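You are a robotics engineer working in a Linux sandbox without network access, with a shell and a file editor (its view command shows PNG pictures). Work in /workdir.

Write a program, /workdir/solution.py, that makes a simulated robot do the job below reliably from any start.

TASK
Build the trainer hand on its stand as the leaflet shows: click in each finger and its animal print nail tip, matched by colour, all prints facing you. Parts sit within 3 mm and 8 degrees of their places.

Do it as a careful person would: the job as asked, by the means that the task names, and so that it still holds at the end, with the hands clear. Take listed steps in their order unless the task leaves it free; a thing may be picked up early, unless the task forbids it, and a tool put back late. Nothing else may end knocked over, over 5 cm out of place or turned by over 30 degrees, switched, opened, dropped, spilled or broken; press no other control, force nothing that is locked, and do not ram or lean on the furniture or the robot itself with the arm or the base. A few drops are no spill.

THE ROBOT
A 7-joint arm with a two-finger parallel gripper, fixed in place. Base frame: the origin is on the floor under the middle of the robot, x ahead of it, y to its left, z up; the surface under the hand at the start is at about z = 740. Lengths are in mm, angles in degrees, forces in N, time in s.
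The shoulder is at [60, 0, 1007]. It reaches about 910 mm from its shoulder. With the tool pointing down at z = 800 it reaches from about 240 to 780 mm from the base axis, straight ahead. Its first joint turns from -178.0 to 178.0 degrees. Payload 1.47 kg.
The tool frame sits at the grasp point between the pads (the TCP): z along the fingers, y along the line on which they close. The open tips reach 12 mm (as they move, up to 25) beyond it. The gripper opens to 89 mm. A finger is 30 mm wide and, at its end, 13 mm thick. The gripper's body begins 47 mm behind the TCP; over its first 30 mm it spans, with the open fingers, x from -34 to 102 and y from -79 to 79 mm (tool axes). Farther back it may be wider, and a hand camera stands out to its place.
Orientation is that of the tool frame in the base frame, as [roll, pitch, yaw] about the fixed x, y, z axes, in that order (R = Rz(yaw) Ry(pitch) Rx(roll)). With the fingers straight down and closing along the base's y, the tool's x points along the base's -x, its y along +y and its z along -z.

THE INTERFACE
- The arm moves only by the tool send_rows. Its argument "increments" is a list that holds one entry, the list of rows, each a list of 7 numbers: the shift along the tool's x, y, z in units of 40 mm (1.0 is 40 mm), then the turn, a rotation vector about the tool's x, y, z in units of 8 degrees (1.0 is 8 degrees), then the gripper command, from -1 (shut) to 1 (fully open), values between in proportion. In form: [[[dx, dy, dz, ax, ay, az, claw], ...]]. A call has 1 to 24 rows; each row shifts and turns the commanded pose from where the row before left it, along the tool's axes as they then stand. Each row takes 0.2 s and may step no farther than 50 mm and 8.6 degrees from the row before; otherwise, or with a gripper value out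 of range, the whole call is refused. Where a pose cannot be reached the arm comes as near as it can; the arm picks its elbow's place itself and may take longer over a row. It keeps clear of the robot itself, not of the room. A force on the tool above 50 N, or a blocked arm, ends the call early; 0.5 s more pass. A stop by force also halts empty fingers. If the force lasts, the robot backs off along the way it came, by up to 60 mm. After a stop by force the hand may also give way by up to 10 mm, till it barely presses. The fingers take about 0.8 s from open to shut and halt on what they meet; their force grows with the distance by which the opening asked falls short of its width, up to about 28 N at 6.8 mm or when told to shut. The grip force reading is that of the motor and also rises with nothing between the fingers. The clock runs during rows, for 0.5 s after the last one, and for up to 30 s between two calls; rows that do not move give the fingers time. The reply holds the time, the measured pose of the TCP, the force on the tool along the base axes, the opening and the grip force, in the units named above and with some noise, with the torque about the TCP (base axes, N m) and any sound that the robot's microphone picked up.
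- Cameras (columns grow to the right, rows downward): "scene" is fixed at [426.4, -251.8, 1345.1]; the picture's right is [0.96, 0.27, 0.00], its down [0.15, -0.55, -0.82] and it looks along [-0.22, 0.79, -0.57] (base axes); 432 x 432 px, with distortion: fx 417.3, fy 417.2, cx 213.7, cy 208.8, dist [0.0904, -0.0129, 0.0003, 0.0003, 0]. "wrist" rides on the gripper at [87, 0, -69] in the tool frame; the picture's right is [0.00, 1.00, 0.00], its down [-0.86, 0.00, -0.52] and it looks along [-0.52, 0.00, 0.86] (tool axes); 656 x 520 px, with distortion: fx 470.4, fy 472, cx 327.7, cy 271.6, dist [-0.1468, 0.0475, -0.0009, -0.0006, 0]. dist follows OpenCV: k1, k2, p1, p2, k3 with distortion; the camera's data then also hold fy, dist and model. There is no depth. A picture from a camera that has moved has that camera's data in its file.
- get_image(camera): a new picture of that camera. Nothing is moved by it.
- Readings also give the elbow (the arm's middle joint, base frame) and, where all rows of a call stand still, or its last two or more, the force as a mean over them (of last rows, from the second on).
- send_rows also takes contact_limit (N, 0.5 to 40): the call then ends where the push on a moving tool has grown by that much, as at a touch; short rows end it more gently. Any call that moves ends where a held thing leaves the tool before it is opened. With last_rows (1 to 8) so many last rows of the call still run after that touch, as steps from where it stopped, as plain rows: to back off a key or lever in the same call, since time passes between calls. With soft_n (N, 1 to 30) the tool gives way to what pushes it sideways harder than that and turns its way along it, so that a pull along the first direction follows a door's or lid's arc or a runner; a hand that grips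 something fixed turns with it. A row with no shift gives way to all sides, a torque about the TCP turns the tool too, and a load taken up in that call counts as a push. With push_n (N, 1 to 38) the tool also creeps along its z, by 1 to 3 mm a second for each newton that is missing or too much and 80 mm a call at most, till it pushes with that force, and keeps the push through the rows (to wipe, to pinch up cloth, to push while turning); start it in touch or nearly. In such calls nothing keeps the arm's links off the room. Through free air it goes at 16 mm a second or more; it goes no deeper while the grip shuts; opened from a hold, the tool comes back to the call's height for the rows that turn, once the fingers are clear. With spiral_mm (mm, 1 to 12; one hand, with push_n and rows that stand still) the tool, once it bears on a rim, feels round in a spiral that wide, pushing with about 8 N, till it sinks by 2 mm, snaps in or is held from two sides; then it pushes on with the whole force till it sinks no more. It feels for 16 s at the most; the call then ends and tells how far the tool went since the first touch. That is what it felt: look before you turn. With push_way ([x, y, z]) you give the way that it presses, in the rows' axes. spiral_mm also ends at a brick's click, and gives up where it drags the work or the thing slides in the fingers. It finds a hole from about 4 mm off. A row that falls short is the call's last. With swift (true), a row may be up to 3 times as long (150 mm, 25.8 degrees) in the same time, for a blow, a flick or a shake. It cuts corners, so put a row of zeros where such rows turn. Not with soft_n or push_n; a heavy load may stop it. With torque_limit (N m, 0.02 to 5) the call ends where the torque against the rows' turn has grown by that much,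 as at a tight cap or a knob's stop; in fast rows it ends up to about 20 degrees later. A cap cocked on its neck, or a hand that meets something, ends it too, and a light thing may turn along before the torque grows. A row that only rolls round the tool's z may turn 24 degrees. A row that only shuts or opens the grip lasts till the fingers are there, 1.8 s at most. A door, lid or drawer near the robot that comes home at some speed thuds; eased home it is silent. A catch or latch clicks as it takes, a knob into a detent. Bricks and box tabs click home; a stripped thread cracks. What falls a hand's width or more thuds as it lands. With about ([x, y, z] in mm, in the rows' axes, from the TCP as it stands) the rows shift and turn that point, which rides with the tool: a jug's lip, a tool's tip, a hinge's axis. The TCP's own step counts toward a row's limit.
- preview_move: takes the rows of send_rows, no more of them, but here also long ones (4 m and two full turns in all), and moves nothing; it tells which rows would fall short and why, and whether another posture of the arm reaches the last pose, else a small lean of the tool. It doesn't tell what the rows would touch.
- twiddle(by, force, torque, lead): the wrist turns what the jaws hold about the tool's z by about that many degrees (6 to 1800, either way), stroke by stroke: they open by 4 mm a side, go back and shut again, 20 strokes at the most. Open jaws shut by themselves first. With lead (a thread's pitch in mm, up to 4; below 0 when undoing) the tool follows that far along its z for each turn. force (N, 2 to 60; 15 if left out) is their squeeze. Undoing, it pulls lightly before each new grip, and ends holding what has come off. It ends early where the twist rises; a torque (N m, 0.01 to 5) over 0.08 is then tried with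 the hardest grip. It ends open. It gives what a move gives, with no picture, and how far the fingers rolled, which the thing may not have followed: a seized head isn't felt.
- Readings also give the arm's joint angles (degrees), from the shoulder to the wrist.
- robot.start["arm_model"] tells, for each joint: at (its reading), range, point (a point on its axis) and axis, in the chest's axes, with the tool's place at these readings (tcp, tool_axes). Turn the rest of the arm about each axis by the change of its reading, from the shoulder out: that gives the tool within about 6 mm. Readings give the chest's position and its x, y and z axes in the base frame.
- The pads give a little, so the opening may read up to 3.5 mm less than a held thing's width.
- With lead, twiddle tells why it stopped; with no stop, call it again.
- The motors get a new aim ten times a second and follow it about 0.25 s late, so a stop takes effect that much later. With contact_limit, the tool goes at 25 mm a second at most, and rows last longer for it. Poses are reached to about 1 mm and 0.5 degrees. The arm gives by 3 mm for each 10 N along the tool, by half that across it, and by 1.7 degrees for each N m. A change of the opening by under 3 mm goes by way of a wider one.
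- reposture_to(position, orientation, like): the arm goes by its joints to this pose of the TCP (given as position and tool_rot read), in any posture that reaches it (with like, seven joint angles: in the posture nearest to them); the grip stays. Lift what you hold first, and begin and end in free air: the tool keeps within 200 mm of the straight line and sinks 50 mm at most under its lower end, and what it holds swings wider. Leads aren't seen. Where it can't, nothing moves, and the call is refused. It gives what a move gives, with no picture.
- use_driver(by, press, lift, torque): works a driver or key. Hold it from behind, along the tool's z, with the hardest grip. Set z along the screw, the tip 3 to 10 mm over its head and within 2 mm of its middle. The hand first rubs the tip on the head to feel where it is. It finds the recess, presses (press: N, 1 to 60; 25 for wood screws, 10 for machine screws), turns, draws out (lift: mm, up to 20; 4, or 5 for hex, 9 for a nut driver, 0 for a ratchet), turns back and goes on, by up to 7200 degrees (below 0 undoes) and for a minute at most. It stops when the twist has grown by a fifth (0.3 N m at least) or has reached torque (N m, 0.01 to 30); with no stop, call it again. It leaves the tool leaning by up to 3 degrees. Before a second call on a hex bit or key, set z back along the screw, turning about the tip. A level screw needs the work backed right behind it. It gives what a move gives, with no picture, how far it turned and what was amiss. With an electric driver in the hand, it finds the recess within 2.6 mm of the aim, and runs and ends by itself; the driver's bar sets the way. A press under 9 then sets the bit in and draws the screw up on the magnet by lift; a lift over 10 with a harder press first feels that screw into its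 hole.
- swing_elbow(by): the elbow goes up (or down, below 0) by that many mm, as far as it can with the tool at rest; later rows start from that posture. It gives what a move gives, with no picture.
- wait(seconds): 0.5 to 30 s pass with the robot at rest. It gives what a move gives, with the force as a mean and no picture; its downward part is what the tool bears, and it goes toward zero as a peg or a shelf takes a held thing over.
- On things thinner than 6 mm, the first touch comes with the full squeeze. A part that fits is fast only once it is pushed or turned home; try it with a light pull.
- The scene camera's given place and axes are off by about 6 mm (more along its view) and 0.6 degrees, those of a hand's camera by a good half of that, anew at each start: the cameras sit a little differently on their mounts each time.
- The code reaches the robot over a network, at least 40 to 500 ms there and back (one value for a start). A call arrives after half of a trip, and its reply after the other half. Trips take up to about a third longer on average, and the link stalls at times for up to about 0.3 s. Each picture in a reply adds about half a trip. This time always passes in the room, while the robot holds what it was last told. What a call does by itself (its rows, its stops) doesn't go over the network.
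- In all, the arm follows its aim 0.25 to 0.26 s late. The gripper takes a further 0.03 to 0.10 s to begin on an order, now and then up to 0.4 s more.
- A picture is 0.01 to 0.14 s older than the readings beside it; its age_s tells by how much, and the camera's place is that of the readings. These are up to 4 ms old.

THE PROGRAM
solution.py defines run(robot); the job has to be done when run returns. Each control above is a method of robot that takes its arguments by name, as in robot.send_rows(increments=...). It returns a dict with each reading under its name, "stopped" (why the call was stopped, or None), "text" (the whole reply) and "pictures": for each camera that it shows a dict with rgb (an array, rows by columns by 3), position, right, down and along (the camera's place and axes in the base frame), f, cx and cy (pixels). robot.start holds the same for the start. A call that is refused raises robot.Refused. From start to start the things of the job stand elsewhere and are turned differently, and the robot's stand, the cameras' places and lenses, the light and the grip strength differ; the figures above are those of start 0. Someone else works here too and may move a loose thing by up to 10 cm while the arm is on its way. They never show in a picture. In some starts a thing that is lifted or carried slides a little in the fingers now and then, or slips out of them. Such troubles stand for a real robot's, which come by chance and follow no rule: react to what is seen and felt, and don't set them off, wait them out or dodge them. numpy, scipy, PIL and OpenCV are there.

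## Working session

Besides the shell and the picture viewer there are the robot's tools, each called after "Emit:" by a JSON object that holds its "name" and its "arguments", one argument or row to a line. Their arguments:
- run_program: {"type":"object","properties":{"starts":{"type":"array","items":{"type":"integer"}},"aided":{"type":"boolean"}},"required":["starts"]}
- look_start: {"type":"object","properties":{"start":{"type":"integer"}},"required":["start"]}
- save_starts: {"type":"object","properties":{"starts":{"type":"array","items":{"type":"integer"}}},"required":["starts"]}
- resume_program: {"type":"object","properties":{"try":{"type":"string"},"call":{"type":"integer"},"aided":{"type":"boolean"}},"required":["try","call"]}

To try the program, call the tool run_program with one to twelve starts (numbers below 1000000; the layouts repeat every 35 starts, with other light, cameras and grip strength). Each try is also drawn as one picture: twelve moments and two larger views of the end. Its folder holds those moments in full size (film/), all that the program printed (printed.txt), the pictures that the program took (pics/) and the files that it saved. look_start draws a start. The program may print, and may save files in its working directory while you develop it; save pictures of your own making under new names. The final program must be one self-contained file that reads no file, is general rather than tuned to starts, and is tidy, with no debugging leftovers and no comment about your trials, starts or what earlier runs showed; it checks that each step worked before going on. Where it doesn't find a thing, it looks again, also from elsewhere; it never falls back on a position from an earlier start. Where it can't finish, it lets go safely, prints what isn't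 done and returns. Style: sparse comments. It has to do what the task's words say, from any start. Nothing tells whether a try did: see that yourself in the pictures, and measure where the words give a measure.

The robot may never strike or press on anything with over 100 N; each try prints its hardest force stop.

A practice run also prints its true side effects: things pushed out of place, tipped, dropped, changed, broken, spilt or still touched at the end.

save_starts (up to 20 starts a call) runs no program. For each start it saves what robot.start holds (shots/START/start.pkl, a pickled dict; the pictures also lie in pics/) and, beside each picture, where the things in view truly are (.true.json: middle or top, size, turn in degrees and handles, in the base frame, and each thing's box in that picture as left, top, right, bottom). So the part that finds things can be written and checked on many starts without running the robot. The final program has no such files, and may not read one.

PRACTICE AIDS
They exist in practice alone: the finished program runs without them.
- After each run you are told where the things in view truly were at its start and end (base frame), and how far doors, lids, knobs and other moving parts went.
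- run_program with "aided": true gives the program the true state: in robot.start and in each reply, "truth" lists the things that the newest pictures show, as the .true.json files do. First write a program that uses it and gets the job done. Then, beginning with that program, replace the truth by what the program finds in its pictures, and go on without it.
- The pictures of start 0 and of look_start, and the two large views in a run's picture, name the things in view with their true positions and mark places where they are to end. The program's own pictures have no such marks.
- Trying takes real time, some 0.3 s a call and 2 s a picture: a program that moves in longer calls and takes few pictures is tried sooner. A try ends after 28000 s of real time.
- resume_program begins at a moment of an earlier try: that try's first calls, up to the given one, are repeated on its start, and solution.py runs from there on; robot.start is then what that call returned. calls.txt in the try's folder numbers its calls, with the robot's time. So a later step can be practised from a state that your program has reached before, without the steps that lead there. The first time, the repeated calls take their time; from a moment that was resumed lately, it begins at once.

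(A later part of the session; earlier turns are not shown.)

```bash
cd /workdir/dev; cat src/g_job.py; cat devrun.py
```

```text
# ---------------------------------------------------------------- the job

SURVEY = [(610, 80, 100), (610, 55, 100), (610, 30, 100), (470, 40, 90), (470, 70, 90)]
PEG_PLAY = 6.0
TRIES = 14


class Job:
    def __init__(self, robot):
        self.arm, self.bench, self.table = Arm(robot), Bench(), None
        self.load = self.grasp = self.rest = None
        self.surveys = 0

    # ------------------------------------------------------------ looking

    def go(self, goal, rest=2):
        done = self.arm.travel(goal, self.bench.cloud(), self.load, rest)
        self.check_load()
        if not done:
            raise Trouble("the arm did not get there")

    def look_at(self, point, azimuth=None, away=220, elevation=72):
        """A picture of the point, from the first of several places that the arm gets to."""
        azimuth = bearing(self.arm.kin.shoulder - point) if azimuth is None else azimuth
        for farther, steeper, aside in product((0, 70, 150), (0, 20, 40), (0, 35, -35)):
            goal = looking(point, azimuth + aside, elevation + steeper, away + farther)
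            cloud, ends = self.bench.cloud(), self.arm.kin.postures(goal)
            if ends and self.arm.gap(goal, ends[0], cloud, self.load) > 25 and self.arm.route(goal, cloud, self.load):
                self.go(goal)
                return self.arm.picture()
        raise Trouble("there is no place to look from")

    def survey(self):
        """Looks over the whole table, each time from other places, and finds what is not known."""
        arm, bench = self.arm, self.bench
        aside, self.surveys = (0, 9, -9)[self.surveys % 3], self.surveys + 1
        if self.table is None:
            arm.line(arm.kin.drawn_in(shifted(arm.aim, UP * (TABLE + 360 - arm.aim[2, 3]))))
        arm.width = arm.width if self.load else OPEN
        views = []
        for r, azimuth, elevation in SURVEY:
            point = heading(azimuth + aside) * r + [arm.kin.shoulder[0], 0, TABLE]
            if arm.travel(looking(point, azimuth + aside + 180, elevation, 450), bench.cloud(), self.load, 2):
                views.append(arm.picture())
            self.check_load()
        if len(views) < 3:
            raise Trouble("the table could not be looked over")
        first = self.table is None
        if first:
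            bench.calibrate(views)
        self.table = Table(views)
        for thing in bench.things[:9]:
            if thing.T is not None and not (thing.held or thing.fast) and bench.inspect(thing, views) < 0.4:
                thing.put(None)
        for thing in bench.things[:9]:
            if thing.T is None and not thing.fast:
                bench.locate(thing, views, self.table.spots)
            if first and thing is bench.finger_holder:
                bench.calibrate(views)
        if not bench.known():
            raise Trouble("no part of the kit is in sight")
        bench.room = self.table.obstacles(views, [t for t in bench.known() if not t.held])
        if bench.stand.T is not None and bench.palm.base is None:
            view = self.look_at(apply(bench.stand.T, UP * STAND_PEG))
            self.confirm(bench.stand, view, True)
            bench.stand.views += [view]
        if first:
            bench.calibrate(views)
        lost = [nail for nail in bench.nails if nail.T is None and not nail.fast]
        if lost and bench.tip_holder.T is not None:
            holder = bench.tip_holder
            view = self.look_at(apply(holder.T, UP * 35), bearing(-holder.T[:, 1]), 280, 65)
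            self.confirm(holder, view)
            for nail in lost:
                bench.locate(nail, [view], self.table.spots[:0])

    def confirm(self, thing, view, variants=False):
        """Refits the thing to the view; True if it was where it was thought to be."""
        before, middle = thing.T, thing.middle
        if self.bench.inspect(thing, [view], variants) < (0.3 if thing.main != SKIN or thing.held else 0.4):
            if not thing.held:
                thing.put(None)
            raise Trouble(f"the {thing.name} is not where it was")
        return norm(thing.middle - middle) < 3 and angle(before, thing.T) < 8

    # ------------------------------------------------------------ handling

    def check_load(self):
        if self.load and self.arm.opening < 0.4 * self.grasp.width:
            part, self.load = self.load, None
            part.put(None)
            raise Trouble(f"the {part.name} slipped out")

    def widest(self, part, tool, width):
        """The widest opening round the part that still has room."""
        cloud = self.bench.cloud(part)
        for play in (10, 7, 5):
            if min(hand_gap(shifted(tool, UP * z), width + 2 * play, cloud) for z in (0, 20, HOVER)) > 4:
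                break
        else:
            play = PLAY
        return min(width + 2 * play, OPEN)

    def take(self, part, grasp):
        """Grips the part, if a close look shows it as planned."""
        arm, bench = self.arm, self.bench
        arm.width = opening = self.widest(part, part.T @ grasp.T, grasp.width)
        self.go(shifted(part.T @ grasp.T, UP * HOVER))
        before = part.T
        if not self.confirm(part, arm.picture(), True):
            return False
        tool = pose(apply(part.T, grasp.T[:3, 3]), part.T[:3, :3] @ grasp.T[:3, :3])
        if not part.standing:
            lead = bearing(part.T[:, 2]) - bearing(before[:, 2])
            tool = pose(tool[:3, 3], turn(UP, lead) @ (before @ grasp.T)[:3, :3])
            tool[2, 3] = (before @ grasp.T)[2, 3]
        arm.settle(shifted(tool, UP * 30))
        if not arm.line(shifted(tool, UP), 5, contact_limit=3):
            raise Trouble(f"the jaws met something on their way to the {part.name}")
        arm.settle(tool)
        arm.grip(0, 2)
        if not 0.7 * grasp.width - 1 < arm.opening < grasp.width + 4:
            arm.grip(opening)
            raise Trouble(f"the jaws missed the {part.name}")
        self.load, self.rest, self.grasp = part, part.T, Grasp(inv(part.T) @ arm.T, grasp.width)
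        part.put(inv(self.grasp.T), held=True)
        return True

    def let_go(self, base):
        """Opens the jaws and draws them off upwards."""
        arm, part = self.arm, self.load
        part.put(arm.T @ part.T, base)
        self.load = None
        arm.grip(self.widest(part, arm.T, self.grasp.width))
        arm.line(shifted(arm.aim, UP * HOVER), 10, 2)
        return arm.picture()

    def pick(self, part, grasp):
        if self.take(part, grasp):
            self.arm.line(shifted(self.arm.aim, UP * HOVER), 10)
            self.check_load()

    def press(self, force, rows=4, **options):
        self.arm.stay(rows, push_n=force, push_way=(-self.arm.aim[2, :3]).tolist(), **options)

    def place(self, base, T):
        """Sets the held part down at T, or into the seat that the base has there."""
        arm, bench, part = self.arm, self.bench, self.load
        depth = 0 if base is None else STAND_PEG - STAND_TOP if part is bench.palm else -part.mesh.V[:, 2].min()
        clicks = base is bench.home(part)[0] and part is not bench.palm
        seat = inv(base.T) @ T if base else T

        def tool(height):
            return shifted(base.T @ seat if base else seat, UP * height) @ inv(part.T)

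        def height():
            return arm.T[2, 3] - tool(0)[2, 3]

        self.go(tool(depth + 20))
        view = arm.picture()
        steady = self.confirm(part, view)
        self.grasp.T = inv(part.T)
        if not ((base is None or self.confirm(base, view)) and steady):
            return
        arm.settle(tool(depth + 3), 0.5)
        arm.heard = ""
        arm.line(tool(-2), 3, contact_limit=3)
        self.check_load()
        if base and (height() > 2.5 or clicks) and "snap" not in arm.heard:
            self.press(8, 8, spiral_mm=3)
            if clicks and "snap" not in arm.heard and height() < 3:
                self.press(14)
            self.press(1)
        snapped = "snap" in arm.heard
        if height() > 2.5 and not snapped:
            raise Trouble(f"the {part.name} did not go in")
        view = self.let_go(base)
        if base:
            part.T = base.T @ seat
        part.fast = snapped and clicks
        self.confirm(part, view)

    def back_off(self):
        arm = self.arm
        arm.take_aim()
        if arm.T[2, 3] < TABLE + 300:
            arm.line(shifted(arm.aim, UP * 30), 10)
            arm.line(arm.kin.drawn_in(shifted(arm.aim, UP * 30)), 20)

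    # ------------------------------------------------------------ the steps

    def front(self):
        """The yaw at which the prints face the robot across the table's edge."""
        return self.table.yaw + wrap(bearing(self.bench.stand.T[:, 3]) - 90 - self.table.yaw) / 2

    def moves(self, part, goals=None):
        bench = self.bench
        base, seat = bench.home(part)
        if part is bench.palm and abs(wrap(bearing(base.T[:, 0]) - self.front())) > 90:
            base.T = spun(base.T, 180)
        planner = Planner(bench, self.table, self.arm.kin, part)
        goals = goals or [(base, base.T @ seat)]
        return planner.plan(goals, self.rest, self.grasp) if part.held else planner.plan(goals, part.T)

    def step(self, part, moves):
        grasp, base, T = moves[0]
        if part.held:
            self.place(base, T)
        else:
            self.pick(part, grasp)

    def in_place(self, part):
        return part.fast or (part is self.bench.palm and part.base is self.bench.stand)

    def face_front(self):
        """Turns the stand by the palm, which then goes back to the middle of its play on the peg."""
        arm, bench, stand, palm = self.arm, self.bench, self.bench.stand, self.bench.palm
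        by = wrap(self.front() - bearing(stand.T[:, 0]))
        planner = Planner(bench, self.table, arm.kin, palm)

        def effort(grasp):
            outward = (spun(palm.T, by / 2) @ grasp.T)[:2, 0] @ unit(palm.T[:2, 3])
            return grasp.cost - 5 * outward + max(planner.effort(spun(palm.T, k * by), grasp) for k in (0, 0.5, 1))

        grasp = min(grasps_for(bench, palm, palm.T), key=effort)
        if effort(grasp) == np.inf:
            raise Trouble("there is no room to turn the stand")
        if not self.take(palm, grasp):
            return
        axis, start, over = pose(stand.T[:3, 3]), arm.aim, by + np.sign(by) * PEG_PLAY
        ahead = wrap(bearing(self.rest[:, 0]) - bearing(stand.T[:, 0]))
        for yaws in (np.linspace(0, over - ahead, int(abs(over) / 5) + 2), np.linspace(over, by, 4) - ahead):
            if not arm.follow([spun(axis, yaw) @ inv(axis) @ start for yaw in np.r_[yaws, yaws[-1]]]):
                break
        stand.T = spun(stand.T, bearing((arm.T @ palm.T)[:, 0]) - bearing(stand.T[:, 0]))
        self.confirm(palm, self.let_go(stand))

    def advance(self, parts):
        """Does the next thing towards fitting one of the parts."""
        bench = self.bench
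        ready = [p for p in ([self.load] if self.load else parts) if p.T is not None and bench.home(p)[0].T is not None]
        for part in ready:
            moves = self.moves(part)
            if moves:
                return self.step(part, moves)
        self.survey()

    def build(self):
        bench = self.bench
        fingers = [bench.fingers[c] for c in (YELLOW, WHITE, PINK, GREEN, ORANGE)]
        nails = [bench.nails[c] for c in (YELLOW, PINK, WHITE, GREEN, ORANGE)]
        setbacks = 0
        for _ in range(200):
            try:
                if not self.in_place(bench.palm):
                    self.advance([bench.palm])
                elif abs(wrap(self.front() - bearing(bench.stand.T[:, 0]))) > 12:
                    self.face_front()
                elif not all(part.fast for part in fingers):
                    self.advance([part for part in fingers if not part.fast])
                elif not all(part.fast for part in nails):
                    self.advance([part for part in nails if not part.fast])
                else:
                    break
            except Trouble as trouble:
                print("Setback:", trouble)
                setbacks += 1
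                self.back_off()
            if setbacks > 12 or self.surveys > 8:
                break
        self.back_off()


def run(robot):
    Job(robot).build()
from harness import *
import lib,os,traceback
OUT=None
def log(*a): print(*a,file=OUT,flush=True)
def fm(x,d=1): return '['+' '.join('%.*f'%(d,v) for v in x)+']'
def instrument():
    n=[0]
    oi=Bench.inspect
    def inspect(s,t,views,variants=False):
        T0=t.T; m0=t.middle; r=oi(s,t,views,variants)
        if len(views)==1:
            n[0]+=1
            try:
                im=overlay(views[0],[t],s.known()); c=np.clip(views[0].pixels(apply(views[0].parent(t),t.middle))*2,[300,300],[1012,740]).astype(int)
                cv2.imwrite('o%03d.jpg'%n[0],im[c[1]-300:c[1]+300,c[0]-300:c[0]+300][::-1,::-1,::-1])
            except Exception as e: log('overlay',e)
        log('   see#%d %s %.2f d%s r%s'%(n[0],t.name,r,fm(t.middle-m0),fm(turn_of(inv(T0)@t.T))),'held' if t.held else '')
        return r
    Bench.inspect=inspect
    ol=Bench.locate
    def locate(s,t,*a,**k):
        r=ol(s,t,*a,**k); log('   locate',t.name,r and (fm(t.middle,0),round(bearing(t.T[:,0])),fm(t.T[2,:3],2),t.base and t.base.name)); return r
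    Bench.locate=locate
    om=Job.moves
    def moves(s,p,*a,**k):
        t0=time.time(); r=om(s,p,*a,**k)
        if not p.held or not r or time.time()-t0>4: log(' plan',p.name,[('%s t%d w%.0f c%.1f'%(b.name if b else 'table',np.degrees(np.arccos(-g.T[2,2])),g.width,g.cost)) for g,b,T in r],'%.1fs'%(time.time()-t0))
        return r
    Job.moves=moves
    def wrapm(name):
        o=getattr(Job,name)
        def f(s,*a,**k):
            log('%s %s @%.0fs call %d'%(name.upper(),' '.join(x.name for x in (s.load,)+a if isinstance(x,Thing)),s.arm.reply['clock'],s.arm.robot.n))
            try: return o(s,*a,**k)
            except Trouble as e: log('  !! TROUBLE',e,brief(s.arm)); raise
            finally:
                if name=='survey' and s.table is not None: pickle.dump(({t.name:(t.T,t.base and t.base.name) for t in s.bench.things},s.table,s.bench.room,s.arm.mount),open('bench%d.pkl'%s.surveys,'wb'))
        setattr(Job,name,f)
    for name in('survey','take','place','face_front'): wrapm(name)
    of=Arm.follow
    def follow(s,path,**o):
        r=of(s,path,**o)
        if o or not r or (len(path)<=3 and s.width==0 and all(T is path[0] for T in path) and s.reply['gripper_force']>5 and getattr(s,'_w',1)!=0):
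            log('     ',{k:v for k,v in o.items() if k!='push_way'},'dz%.1f'%(s.T[2,3]-path[-1][2,3]),brief(s))
        s._w=s.width
        return r
    Arm.follow=follow
def run(robot):
    global OUT
    OUT=open('out.txt','w'); robot=Spy(robot); instrument(); t0=time.time()
    try: lib.run(robot)
    except Exception: log(traceback.format_exc()); print(traceback.format_exc()[-600:])
    log('END real %.0fs cpu %.0fs'%(time.time()-t0,time.process_time()))
```

```bash
cd /workdir/runs; ls; sed -n 1,260p 015_start0/out.txt | cut -c1-230
```

```text
002_start1
004_start1
005_start1
006_start1
007_start13
007_start5
007_start6
008_start1
009_start1
009_start6
010_start1
011_start1
012_start1
012_start6
013_start11
013_start13
013_start15
013_start17
013_start24
013_start32
013_start4
013_start5
014_start35
014_start36
014_start37
014_start38
014_start41
014_start42
014_start47
014_start51
014_start55
014_start61
014_start65
014_start66
015_start0
015_start14
015_start8
SURVEY  @0s call 0
   locate stand ('[166 463 761]', -57, '[0.00 0.00 1.00]', None)
   locate finger holder ('[288 618 750]', -45, '[-0.00 -0.00 1.00]', None)
   locate tip holder ('[359 270 750]', -69, '[-0.00 0.00 1.00]', None)
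   locate palm ('[72 643 802]', 92, '[0.00 0.00 1.00]', None)
   locate thumb ('[269 369 750]', 159, '[0.04 0.99 -0.12]', None)
   locate middle finger ('[255 648 790]', -45, '[-0.01 0.01 1.00]', 'finger holder')
   locate ring finger ('[349 553 787]', -45, '[-0.01 0.01 1.00]', 'finger holder')
   locate little finger ('[240 561 749]', -121, '[-0.02 1.00 -0.04]', None)
   locate index finger ('[421 573 749]', -68, '[0.06 1.00 -0.04]', None)
   see#1 stand 0.87 d[0.8 -1.2 -0.6] r[-0.0 0.0 -2.8] 
   see#2 tip holder 0.92 d[0.3 -0.2 -0.3] r[0.0 0.0 0.4] 
   locate leopard nail tip ('[373 235 771]', -69, '[-0.01 0.01 1.00]', 'tip holder')
   locate zebra nail tip False
   locate tiger nail tip ('[386 202 771]', -69, '[-0.00 0.00 1.00]', 'tip holder')
   locate snake nail tip ('[360 268 771]', -69, '[-0.00 -0.00 1.00]', 'tip holder')
   locate cheetah nail tip ('[347 301 771]', -69, '[-0.01 0.00 1.00]', 'tip holder')
 plan palm ['stand t0 w24 c0.0'] 0.1s
TAKE palm @53s call 17
   see#3 palm 0.74 d[0.8 -0.6 -0.5] r[-0.0 0.0 0.2] 
      {'contact_limit': 3} dz0.4 62s p[72.6, 655.6, 859.3] f[ 0.6 -0.2  0.8] m[0.0, 0.0, 0.01] o43.4 {}
      {} dz0.4 65s p[72.6, 655.5, 858.3] f[0.  0.1 0.2] m[0.02, 0.07, 0.03] o25.2 {}
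PLACE palm stand @66s call 25
   see#4 palm 0.68 d[-0.3 -0.4 -0.0] r[-0.3 -0.2 -0.4] held
   see#5 stand 1.00 d[0.1 -0.3 -0.4] r[0.0 -0.0 0.1] 
      {'contact_limit': 3} dz3.4 80s p[166.6, 460.1, 876.3] f[-0.6  0.  -1.5] m[0.02, -0.01, 0.01] o25.2 {'stopped': 'stopped in row 10: the force on the tool chan'}
   see#6 palm 0.73 d[-0.1 -0.1 0.7] r[-0.1 -0.1 0.1] 
FACE_FRONT  @84s call 37
TAKE palm @84s call 37
   see#7 palm 0.77 d[0.2 0.3 -0.1] r[-0.0 0.1 -0.1] 
      {'contact_limit': 3} dz-0.1 95s p[166.9, 460.2, 876.2] f[ 0.6 -0.3  0.8] m[0.03, -0.01, -0.03] o43.7 {}
      {} dz-0.1 97s p[166.9, 460.3, 875.2] f[0.3 0.2 0. ] m[0.03, 0.03, 0.02] o25.5 {}
   see#8 palm 0.76 d[0.2 0.1 0.2] r[0.1 0.1 -1.3] 
 plan thumb ['palm t46 w19 c0.0'] 0.6s
TAKE thumb @104s call 50
   see#9 thumb 0.91 d[0.8 -1.2 -0.4] r[-1.2 0.3 0.1] 
      {'contact_limit': 3} dz0.2 119s p[282.4, 385.4, 770.7] f[ 0.4 -0.4 -0.1] m[0.0, 0.0, 0.0] o38.8 {}
      {} dz0.2 121s p[283.3, 385.7, 769.7] f[0.1 0.2 0.3] m[-0.01, -0.03, 0.0] o17.3 {}
PLACE thumb palm @123s call 59
   see#10 thumb 0.72 d[1.1 -0.4 0.5] r[-0.3 1.8 0.2] held
   see#11 palm 0.40 d[0.3 -0.0 0.1] r[1.4 0.8 -0.8] 
  !! TROUBLE the palm is not where it was 131s p[121.3, 519.0, 913.1] f[ 0.2  0.2 -0.3] m[-0.01, 0.0, -0.01] o17.3 {}
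SURVEY thumb @134s call 65
   see#11 stand 0.70 d[-1.2 0.6 -0.1] r[0.0 0.0 0.1] 
   see#11 finger holder 0.86 d[-0.6 -0.5 -0.2] r[-0.0 0.0 0.4] 
   see#11 tip holder 0.79 d[-0.0 0.5 -0.0] r[-0.0 0.0 -0.1] 
   see#11 middle finger 0.93 d[0.8 0.5 0.1] r[-0.1 -0.4 -0.2] 
   see#11 ring finger 0.91 d[0.3 0.0 -0.1] r[-0.0 -0.1 0.1] 
   see#11 little finger 0.92 d[0.0 0.1 -0.4] r[0.2 -0.2 -2.6] 
   see#11 index finger 0.98 d[0.1 0.2 -0.4] r[-0.3 0.2 1.5] 
   locate palm ('[154 470 819]', -34, '[0.00 -0.00 1.00]', 'stand')
   see#12 tip holder 0.93 d[-0.4 -0.7 -0.2] r[0.0 -0.0 0.1] 
   locate zebra nail tip False
PLACE thumb palm @156s call 79
   see#13 thumb 0.70 d[-0.1 0.1 0.1] r[-0.1 -0.6 -0.1] held
   see#14 palm 0.35 d[0.8 -0.9 0.3] r[1.8 0.9 -0.6] 
  !! TROUBLE the palm is not where it was 162s p[119.8, 519.3, 913.9] f[ 0.2  0.2 -0.4] m[0.02, 0.0, 0.02] o16.6 {}
SURVEY thumb @165s call 85
   see#14 stand 0.54 d[0.4 0.0 -0.0] r[0.0 0.0 0.4] 
   see#14 finger holder 0.82 d[0.3 -0.1 0.0] r[-0.0 -0.0 0.1] 
   see#14 tip holder 0.88 d[0.4 0.4 -0.1] r[0.0 0.0 0.3] 
   see#14 middle finger 0.99 d[-0.1 0.0 0.0] r[-0.2 0.2 0.3] 
   see#14 ring finger 0.88 d[-0.1 0.0 0.1] r[0.1 0.2 -0.2] 
   see#14 little finger 0.90 d[0.2 -0.1 0.4] r[-0.2 0.2 -1.2] 
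   see#14 index finger 0.98 d[0.0 -0.4 0.7] r[0.3 -0.0 0.9] 
   locate palm ('[154 470 819]', -34, '[-0.00 -0.00 1.00]', 'stand')
   see#15 tip holder 0.97 d[-0.3 -0.7 -0.3] r[0.0 -0.0 -0.4] 
   locate zebra nail tip False
PLACE thumb palm @185s call 98
   see#16 thumb 0.71 d[-0.6 0.4 0.5] r[-2.2 -1.6 -0.2] held
   see#17 palm 0.32 d[1.0 -1.0 0.5] r[2.0 0.8 -0.7] 
  !! TROUBLE the palm is not where it was 191s p[118.8, 519.5, 914.1] f[-0.1 -0.1 -0.2] m[0.03, -0.01, 0.02] o16.6 {}
SURVEY thumb @194s call 104
   see#17 stand 0.53 d[-0.6 -0.1 -0.0] r[0.0 0.0 -0.1] 
   see#17 finger holder 0.86 d[-0.2 0.1 -0.1] r[-0.0 0.0 -0.1] 
   see#17 tip holder 0.77 d[0.5 0.5 0.0] r[-0.0 0.0 0.1] 
   see#17 middle finger 0.88 d[-0.1 -0.0 0.0] r[0.2 0.0 -0.2] 
   see#17 ring finger 0.89 d[-0.1 -0.0 -0.0] r[-0.1 -0.1 0.1] 
   see#17 little finger 0.90 d[-0.2 0.2 -0.3] r[-0.2 -0.0 -0.7] 
   see#17 index finger 0.98 d[-0.1 0.2 -0.6] r[-0.1 -0.0 0.1] 
   locate palm ('[154 470 819]', -34, '[0.00 0.00 1.00]', 'stand')
   see#18 tip holder 0.96 d[-0.5 -0.3 -0.3] r[0.0 -0.0 0.1] 
   locate zebra nail tip False
PLACE thumb palm @217s call 118
   see#19 thumb 0.74 d[-0.7 0.1 0.6] r[-2.2 -0.3 -0.0] held
   see#20 palm 0.34 d[1.1 -1.0 0.3] r[1.7 0.9 -0.6] 
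  !! TROUBLE the palm is not where it was 221s p[119.0, 518.8, 915.0] f[ 0.1 -0.1 -0.6] m[0.02, 0.02, 0.02] o16.6 {}
SURVEY thumb @224s call 123
   see#20 stand 0.69 d[0.4 0.0 -0.1] r[0.0 0.0 -0.1] 
   see#20 finger holder 0.86 d[0.1 0.2 -0.2] r[-0.0 -0.0 0.0] 
   see#20 tip holder 0.77 d[0.8 0.6 -0.1] r[-0.0 0.0 -0.2] 
   see#20 middle finger 0.94 d[0.3 -0.1 -0.1] r[0.1 -0.3 -0.6] 
   see#20 ring finger 0.90 d[0.0 0.1 -0.0] r[-0.1 -0.0 -0.2] 
   see#20 little finger 0.92 d[0.3 0.2 -0.5] r[0.1 -0.1 -0.9] 
   see#20 index finger 0.98 d[0.2 0.1 0.2] r[0.1 -0.1 1.0] 
   locate palm ('[154 470 819]', -34, '[0.00 -0.00 1.00]', 'stand')
   see#21 tip holder 0.94 d[-0.9 -0.8 -0.2] r[0.0 -0.0 0.1] 
   locate zebra nail tip ('[333 334 770]', -69, '[-0.01 0.01 1.00]', 'tip holder')
PLACE thumb palm @247s call 137
   see#22 thumb 0.70 d[-0.1 0.0 0.2] r[-0.4 -0.2 -0.0] held
   see#23 palm 0.44 d[0.9 -1.1 0.7] r[-0.0 0.1 0.2] 
      {'contact_limit': 3} dz2.5 256s p[121.2, 517.9, 884.3] f[0.  0.4 0.1] m[0.0, -0.1, 0.02] o16.6 {'stopped': 'stopped in row 6: the force on the tool chang', 'heard': 'snap'}
   see#24 thumb 0.74 d[-0.3 0.5 0.1] r[0.3 -0.5 -0.5] 
 plan index finger ['table t92 w18 c0.3', 'palm t48 w18 c0.0'] 1.0s
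TAKE index finger @259s call 145
   see#25 index finger 0.89 d[0.9 -1.1 -0.2] r[-0.1 -0.0 1.7] 
      {'contact_limit': 3} dz-0.1 268s p[401.0, 565.9, 767.9] f[ 0.   1.  -0.4] m[-0.03, 0.0, 0.02] o37.7 {}
      {} dz-0.2 270s p[400.9, 565.9, 766.8] f[ 0.  -0.3 -0. ] m[0.0, -0.01, -0.01] o17.8 {}
PLACE index finger @272s call 153
   see#26 index finger 0.69 d[0.5 -1.2 0.5] r[0.5 0.7 -0.2] held
      {'contact_limit': 3} dz0.4 285s p[327.0, 423.3, 767.0] f[-0.3  0.9  1.1] m[0.02, -0.01, 0.01] o17.8 {'stopped': 'stopped in row 2: the force on the tool chang'}
   see#27 index finger 0.88 d[-0.9 -0.0 -0.2] r[0.2 0.5 2.9] 
 plan index finger ['palm t54 w18 c0.0'] 0.3s
TAKE index finger @288s call 165
   see#28 index finger 0.91 d[-0.9 0.2 -0.3] r[-0.2 0.1 1.2] 
      {'contact_limit': 3} dz0.3 299s p[329.2, 421.1, 772.2] f[-0.3  0.4  0.3] m[-0.01, 0.0, -0.03] o37.8 {}
      {} dz0.3 302s p[329.0, 421.0, 771.2] f[-0.2 -0.3  0.2] m[0.01, -0.02, 0.01] o16.8 {}
PLACE index finger palm @303s call 176
   see#29 index finger 0.78 d[-0.3 0.4 -0.1] r[0.9 -0.9 -0.1] held
   see#30 palm 0.59 d[-0.1 0.2 -0.3] r[0.4 -0.1 -1.0] 
      {'contact_limit': 3} dz2.3 315s p[154.4, 498.0, 929.9] f[ 0.6  0.1 -0.6] m[-0.06, -0.09, -0.02] o16.8 {'stopped': 'stopped in row 6: the force on the tool chang', 'heard': 'snap'}
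   see#31 index finger 0.82 d[-0.3 0.9 0.1] r[-0.5 -0.3 -0.2] 
 plan little finger ['palm t47 w18 c0.0'] 0.5s
TAKE little finger @318s call 185
   see#32 little finger 0.88 d[1.0 -1.2 0.4] r[-0.6 0.5 -6.6] 
      {'contact_limit': 3} dz-0.9 330s p[220.2, 564.9, 770.4] f[ 0.1  0.5 -0.8] m[0.0, -0.03, 0.01] o38.0 {}
      {} dz-0.2 333s p[220.2, 565.2, 770.1] f[-0.1 -0.1  0.4] m[-0.01, 0.01, 0.0] o16.7 {}
PLACE little finger palm @334s call 195
   see#33 little finger 0.53 d[0.7 0.7 1.7] r[-1.4 1.0 0.3] held
   see#34 palm 0.55 d[-0.6 0.5 0.2] r[0.3 -0.0 -0.4] 
      {'contact_limit': 3} dz1.4 346s p[208.1, 457.5, 917.4] f[ 0.1 -0.2  0.2] m[-0.08, -0.02, -0.03] o16.7 {'stopped': 'stopped in row 6: the force on the tool chang', 'heard': 'snap'}
   see#35 little finger 0.76 d[1.0 -0.2 -0.2] r[0.0 0.3 -0.3] 
 plan ring finger ['palm t0 w17 c0.0'] 0.1s
TAKE ring finger @349s call 204
   see#36 ring finger 0.89 d[0.3 -1.1 0.1] r[-0.2 -0.6 -0.1] 
      {'contact_limit': 3} dz0.3 360s p[351.0, 551.3, 824.5] f[ 0.1  0.3 -0.3] m[0.0, -0.02, -0.01] o37.5 {}
      {} dz0.3 363s p[350.9, 551.1, 823.5] f[0.1 0.1 0.5] m[0.01, -0.04, -0.02] o16.8 {}
PLACE ring finger palm @364s call 215
   see#37 ring finger 0.65 d[-0.7 -0.5 0.3] r[0.1 -0.2 -0.0] held
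   see#38 palm 0.67 d[0.1 0.0 -0.1] r[-0.6 -0.1 0.6] 
      {'contact_limit': 3} dz1.6 375s p[176.1, 455.0, 942.7] f[ 0.8 -0.4 -2.3] m[-0.02, -0.1, 0.0] o16.8 {'stopped': 'stopped in row 6: the force on the tool chang', 'heard': 'snap'}
   see#39 ring finger 0.85 d[0.5 -0.5 0.0] r[0.1 -0.1 0.2] 
 plan middle finger ['palm t0 w17 c0.0'] 0.1s
TAKE middle finger @378s call 225
   see#40 middle finger 0.97 d[0.5 -1.2 0.1] r[-0.6 -0.7 0.1] 
      {'contact_limit': 3} dz0.5 387s p[256.0, 647.2, 830.7] f[0.3 0.  0.5] m[0.0, 0.01, 0.01] o37.6 {}
      {} dz0.2 389s p[256.4, 646.8, 829.4] f[0.1 0.1 0.2] m[-0.01, 0.01, -0.01] o16.6 {}
PLACE middle finger palm @391s call 234
      {} dz0.3 394s p[157.1, 468.4, 984.9] f[-0.8 -1.3  1.6] m[0.0, -0.03, 0.0] o0.0 {'stopped': 'stopped in row 10: the held thing left the tool; the commanded pose is now the measured one', 'heard': 'thud'}
  !! TROUBLE the middle finger slipped out 394s p[157.1, 468.4, 984.9] f[-0.8 -1.3  1.6] m[0.0, -0.03, 0.0] o0.0 {'stopped': 'stopped in row 10: the held thing left the tool; the commanded pose is now the measured one', 'heard': '
SURVEY  @396s call 237
   see#40 stand 0.87 d[0.0 0.2 -0.1] r[0.0 -0.0 -0.0] 
   see#40 finger holder 0.85 d[0.1 -0.2 -0.0] r[-0.0 -0.0 -0.1] 
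   see#40 tip holder 0.86 d[-0.1 0.3 0.1] r[0.0 0.0 -0.3] 
   see#40 palm 0.75 d[0.1 0.1 0.0] r[-0.2 0.4 -0.6] 
   locate middle finger ('[187 561 750]', -23, '[0.02 1.00 -0.04]', None)
 plan middle finger ['table t104 w21 c0.3', 'finger holder t28 w18 c0.0', 'palm t0 w17 c0.0'] 1.9s
TAKE middle finger @408s call 248
   see#41 middle finger 0.75 d[0.8 0.0 0.3] r[0.1 -0.2 42.6] 
 plan middle finger ['table t104 w21 c0.3', 'finger holder t34 w17 c0.0', 'palm t0 w17 c0.0'] 2.7s
TAKE middle finger @415s call 250
   see#42 middle finger 0.71 d[0.5 -0.4 -0.1] r[0.2 0.2 1.6] 
      {'contact_limit': 3} dz-0.5 429s p[193.8, 576.2, 770.1] f[-0.8  0.1  1. ] m[0.0, -0.02, 0.03] o40.3 {}
      {} dz0.5 433s p[193.9, 575.6, 770.1] f[ 0.2 -0.1 -0.1] m[0.03, 0.01, 0.0] o19.5 {}
PLACE middle finger @434s call 262
   see#43 middle finger 0.77 d[-0.9 -0.6 0.0] r[0.8 0.5 0.2] held
      {'contact_limit': 3} dz1.5 447s p[401.9, 440.4, 769.4] f[-0.1  0.3  0.7] m[0.03, 0.0, -0.01] o19.5 {'stopped': 'stopped in row 2: the force on the tool chang'}
   see#44 middle finger 0.75 d[-0.9 1.4 0.3] r[0.5 -0.3 0.7] 
 plan middle finger ['finger holder t38 w17 c0.0', 'palm t0 w17 c0.0'] 0.7s
TAKE middle finger @450s call 274
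   see#45 middle finger 0.90 d[0.7 -0.9 1.4] r[-0.9 0.9 -1.4] 
      {'contact_limit': 3} dz0.8 461s p[449.2, 420.5, 770.5] f[-0.3  0.3 -0.2] m[0.02, -0.03, -0.02] o36.6 {}
      {} dz0.2 464s p[449.4, 420.8, 768.9] f[ 0.   0.2 -0.2] m[0.01, 0.0, -0.03] o17.1 {}
PLACE middle finger finger holder @466s call 285
   see#46 middle finger 0.81 d[-1.2 -0.4 1.5] r[1.6 0.3 0.4] held
   see#47 finger holder 0.88 d[1.8 -1.2 -0.8] r[-0.1 0.1 -0.4] 
      {'contact_limit': 3} dz3.3 476s p[206.0, 677.0, 824.3] f[0.6 0.8 1. ] m[-0.01, -0.01, 0.0] o17.1 {'stopped': 'stopped in row 6: the force on the tool chang'}
   see#48 middle finger 0.90 d[0.2 0.7 0.3] r[-1.1 0.9 -1.9] 
 plan middle finger ['palm t0 w17 c0.0'] 0.1s
TAKE middle finger @479s call 294
   see#49 middle finger 0.93 d[-1.2 -0.0 0.1] r[1.0 -1.4 4.4] 
      {'contact_limit': 3} dz0.1 491s p[225.6, 676.8, 829.7] f[-0.8 -0.3 -0.2] m[-0.01, -0.04, -0.03] o37.1 {}
      {} dz0.1 494s p[226.7, 676.9, 828.7] f[ 0.1 -0.1  0. ] m[0.0, -0.02, 0.0] o17.1 {}
PLACE middle finger palm @496s call 305
   see#50 middle finger 0.64 d[0.4 -0.2 0.2] r[0.2 0.2 0.4] held
   see#51 palm 0.75 d[-0.4 -0.6 -0.0] r[0.3 -0.5 0.6] 
      {'contact_limit': 3} dz13.6 505s p[155.5, 468.4, 963.4] f[ 0.1 -0.5  0.9] m[0.01, -0.02, 0.0] o17.1 {'stopped': 'stopped in row 4: the force on the tool chang'}
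      {'push_n': 8, 'spiral_mm': 3} dz-12.7 508s p[156.1, 468.7, 950.7] f[ 0.6 -0.8  3.1] m[0.05, 0.0, 0.03] o17.1 {'stopped': 'stopped in row 8: it sank and bears again, or is held from two sides; the commanded pose is now the me
      {'push_n': 1} dz0.0 509s p[156.2, 468.9, 950.7] f[ 0.  -0.3  0.9] m[-0.03, 0.02, -0.03] o17.1 {}
   see#52 middle finger 0.80 d[0.4 0.4 -0.0] r[0.1 0.2 0.2] 
 plan leopard nail tip ['thumb t0 w3 c0.0'] 0.1s
TAKE leopard nail tip @512s call 315
   see#53 leopard nail tip 0.92 d[0.1 -0.1 0.0] r[-0.7 -0.4 0.5] 
      {'contact_limit': 3} dz0.3 523s p[372.4, 235.4, 804.8] f[ 0.9 -0.7 -0.3] m[-0.01, -0.01, -0.01] o23.5 {}
      {} dz0.5 525s p[372.6, 235.2, 804.0] f[ 0.1 -0.1 -0.1] m[-0.03, 0.02, -0.02] o2.5 {}
PLACE leopard nail tip thumb @527s call 325
   see#54 leopard nail tip 0.24 d[-0.3 -0.2 -0.3] r[-0.3 -0.2 0.2] held
  !! TROUBLE the leopard nail tip is not where it was 534s p[104.1, 499.6, 945.6] f[0.2 0.  0.1] m[0.0, -0.02, -0.03] o2.5 {}
PLACE leopard nail tip thumb @536s call 330
   see#55 leopard nail tip 0.26 d[-0.2 -0.1 -0.1] r[-0.1 -0.1 0.0] held
  !! TROUBLE the leopard nail tip is not where it was 538s p[102.7, 500.0, 946.5] f[ 0.1  0.4 -0.4] m[0.03, -0.06, 0.01] o2.5 {}
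PLACE leopard nail tip thumb @540s call 334
   see#56 leopard nail tip 0.34 d[-0.2 -0.0 -0.1] r[-0.2 -0.2 -0.1] held
   see#57 thumb 0.80 d[0.9 -0.2 0.1] r[-0.2 1.1 2.8] 
      {'contact_limit': 3} dz6.8 549s p[105.1, 497.8, 923.7] f[ 1.4 -0.8 -2.1] m[-0.04, -0.07, 0.0] o2.5 {'stopped': 'stopped in row 4: the force on the tool chang'}
      {'push_n': 8, 'spiral_mm': 3} dz-7.3 552s p[103.5, 501.1, 916.4] f[-1.3  0.8  5.7] m[-0.03, -0.04, 0.03] o2.5 {'stopped': 'stopped in row 8: it sank and bears again, or is held from two sides; the commanded pose is now the m
      {'push_n': 1} dz0.0 554s p[103.5, 501.3, 916.4] f[ 0.5 -0.4  1.3] m[-0.02, -0.03, -0.01] o2.5 {}
   see#58 leopard nail tip 0.90 d[1.8 1.8 0.1] r[-0.7 0.6 -0.8] 
 plan cheetah nail tip ['little finger t0 w3 c0.0'] 0.2s
TAKE cheetah nail tip @557s call 347
   see#59 cheetah nail tip 0.88 d[-0.1 -0.2 0.0] r[-0.2 -0.3 -0.9] 
      {'contact_limit': 3} dz-0.1 568s p[346.4, 299.9, 804.5] f[-0.4  0.1 -0.4] m[0.03, 0.03, -0.02] o22.6 {}
      {} dz0.0 570s p[346.5, 300.1, 803.6] f[ 0.5 -0.1  0. ] m[0.0, 0.01, 0.01] o2.7 {}
PLACE cheetah nail tip little finger @572s call 357
   see#60 cheetah nail tip 0.33 d[-0.0 -0.2 0.1] r[0.2 -0.6 0.1] held
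   see#61 little finger 0.67 d[-0.5 -1.1 -0.0] r[1.7 -0.5 0.4] 
      {'contact_limit': 3} dz5.9 580s p[196.6, 432.0, 957.3] f[-0.8 -0.2 -0.9] m[0.05, 0.02, -0.02] o2.7 {'stopped': 'stopped in row 4: the force on the tool chang'}
      {'push_n': 8, 'spiral_mm': 3} dz-4.7 582s p[197.2, 432.6, 952.6] f[-0.2 -0.9  5.2] m[-0.01, 0.01, -0.01] o2.7 {'stopped': 'stopped in row 8: it sank and bears again, or is held from two sides; the commanded pose is now the m
      {'push_n': 1} dz0.0 583s p[197.2, 432.6, 952.6] f[-0.4 -0.1  1.4] m[-0.05, 0.03, -0.03] o2.7 {}
   see#62 cheetah nail tip 0.61 d[0.0 0.7 -0.1] r[-1.1 -0.1 0.1] 
 plan zebra nail tip ['index finger t0 w3 c0.0'] 0.2s
TAKE zebra nail tip @586s call 368
   see#63 zebra nail tip 0.84 d[-1.1 -0.5 -0.0] r[-0.6 0.1 1.3] 
      {'contact_limit': 3} dz-0.1 600s p[332.0, 333.1, 804.5] f[-0.9 -0.8 -0.1] m[0.01, -0.03, 0.0] o23.0 {}
      {} dz0.4 603s p[332.2, 333.4, 804.0] f[ 0.2 -0.   0. ] m[0.02, -0.02, -0.02] o2.9 {}
PLACE zebra nail tip index finger @604s call 380
   see#64 zebra nail tip 0.32 d[-0.4 0.2 -0.2] r[-0.4 0.3 -0.2] held
   see#65 index finger 0.56 d[1.6 -0.1 -0.2] r[-0.5 2.4 -1.1] 
      {'contact_limit': 3} dz5.9 616s p[135.6, 479.5, 975.4] f[-0.3  0.5 -0.3] m[-0.01, -0.03, -0.02] o2.9 {'stopped': 'stopped in row 4: the force on the tool chang'}
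      {'push_n': 8, 'spiral_mm': 3} dz-5.6 620s p[134.0, 479.7, 969.8] f[-0.4 -0.2  6.2] m[-0.03, -0.02, 0.02] o2.9 {'stopped': 'stopped in row 8: it sank and bears again, or is held from two sides; the commanded pose is now the m
      {'push_n': 1} dz0.1 621s p[133.9, 480.4, 969.9] f[ 0.2 -0.2  1.3] m[0.03, 0.01, 0.0] o2.9 {}
   see#66 zebra nail tip 0.68 d[-0.6 -0.4 0.0] r[0.4 0.0 0.2] 
 plan snake nail tip ['ring finger t0 w3 c0.0'] 0.2s
TAKE snake nail tip @624s call 392
   see#67 snake nail tip 0.84 d[-1.4 -0.4 -0.0] r[0.8 -0.0 -1.2] 
      {'contact_limit': 3} dz-0.2 634s p[357.2, 267.2, 804.3] f[0.3 0.8 0.3] m[-0.01, -0.02, 0.03] o23.0 {}
      {} dz-0.1 636s p[357.1, 267.2, 803.4] f[0.5 0.  0.2] m[0.01, 0.04, 0.01] o2.6 {}
PLACE snake nail tip ring finger @638s call 400
   see#68 snake nail tip 0.04 d[-0.2 -0.2 -0.3] r[0.5 -0.0 0.0] held
  !! TROUBLE the snake nail tip is not where it was 642s p[173.2, 449.7, 999.5] f[ 0.1 -0.1 -0.2] m[-0.03, 0.03, 0.01] o2.6 {}
PLACE snake nail tip ring finger @644s call 406
   see#69 snake nail tip 0.07 d[0.4 -0.1 0.4] r[0.2 -0.7 0.1] held
  !! TROUBLE the snake nail tip is not where it was 646s p[173.3, 449.4, 1000.4] f[ 0.1  0.4 -0.5] m[-0.02, 0.01, -0.03] o2.6 {}
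PLACE snake nail tip ring finger @648s call 410
   see#70 snake nail tip 0.07 d[0.3 -0.0 0.3] r[0.0 -0.2 -0.0] held
  !! TROUBLE the snake nail tip is not where it was 650s p[174.8, 449.0, 999.6] f[-0.2 -0.1 -0.6] m[0.01, 0.01, 0.02] o2.6 {}
PLACE snake nail tip ring finger @652s call 414
   see#71 snake nail tip 0.00 d[0.2 0.0 0.2] r[-0.0 -0.3 0.0] held
  !! TROUBLE the snake nail tip is not where it was 654s p[175.3, 449.4, 1000.8] f[ 0.5 -0.1 -0.4] m[-0.03, 0.0, 0.01] o2.6 {}
PLACE snake nail tip ring finger @657s call 418
   see#72 snake nail tip 0.05 d[-0.2 0.0 -0.1] r[0.0 -0.0 0.0] held
  !! TROUBLE the snake nail tip is not where it was 658s p[175.4, 449.9, 999.9] f[0.2 0.3 0.2] m[0.01, -0.02, 0.0] o2.6 {}
PLACE snake nail tip ring finger @661s call 422
   see#73 snake nail tip 0.11 d[-0.5 -0.0 -0.5] r[0.1 0.6 -0.0] held
  !! TROUBLE the snake nail tip is not where it was 662s p[175.9, 449.3, 1001.2] f[-0.2  0.3 -0.2] m[0.05, 0.0, 0.02] o2.6 {}
END real 831s cpu 114s
```

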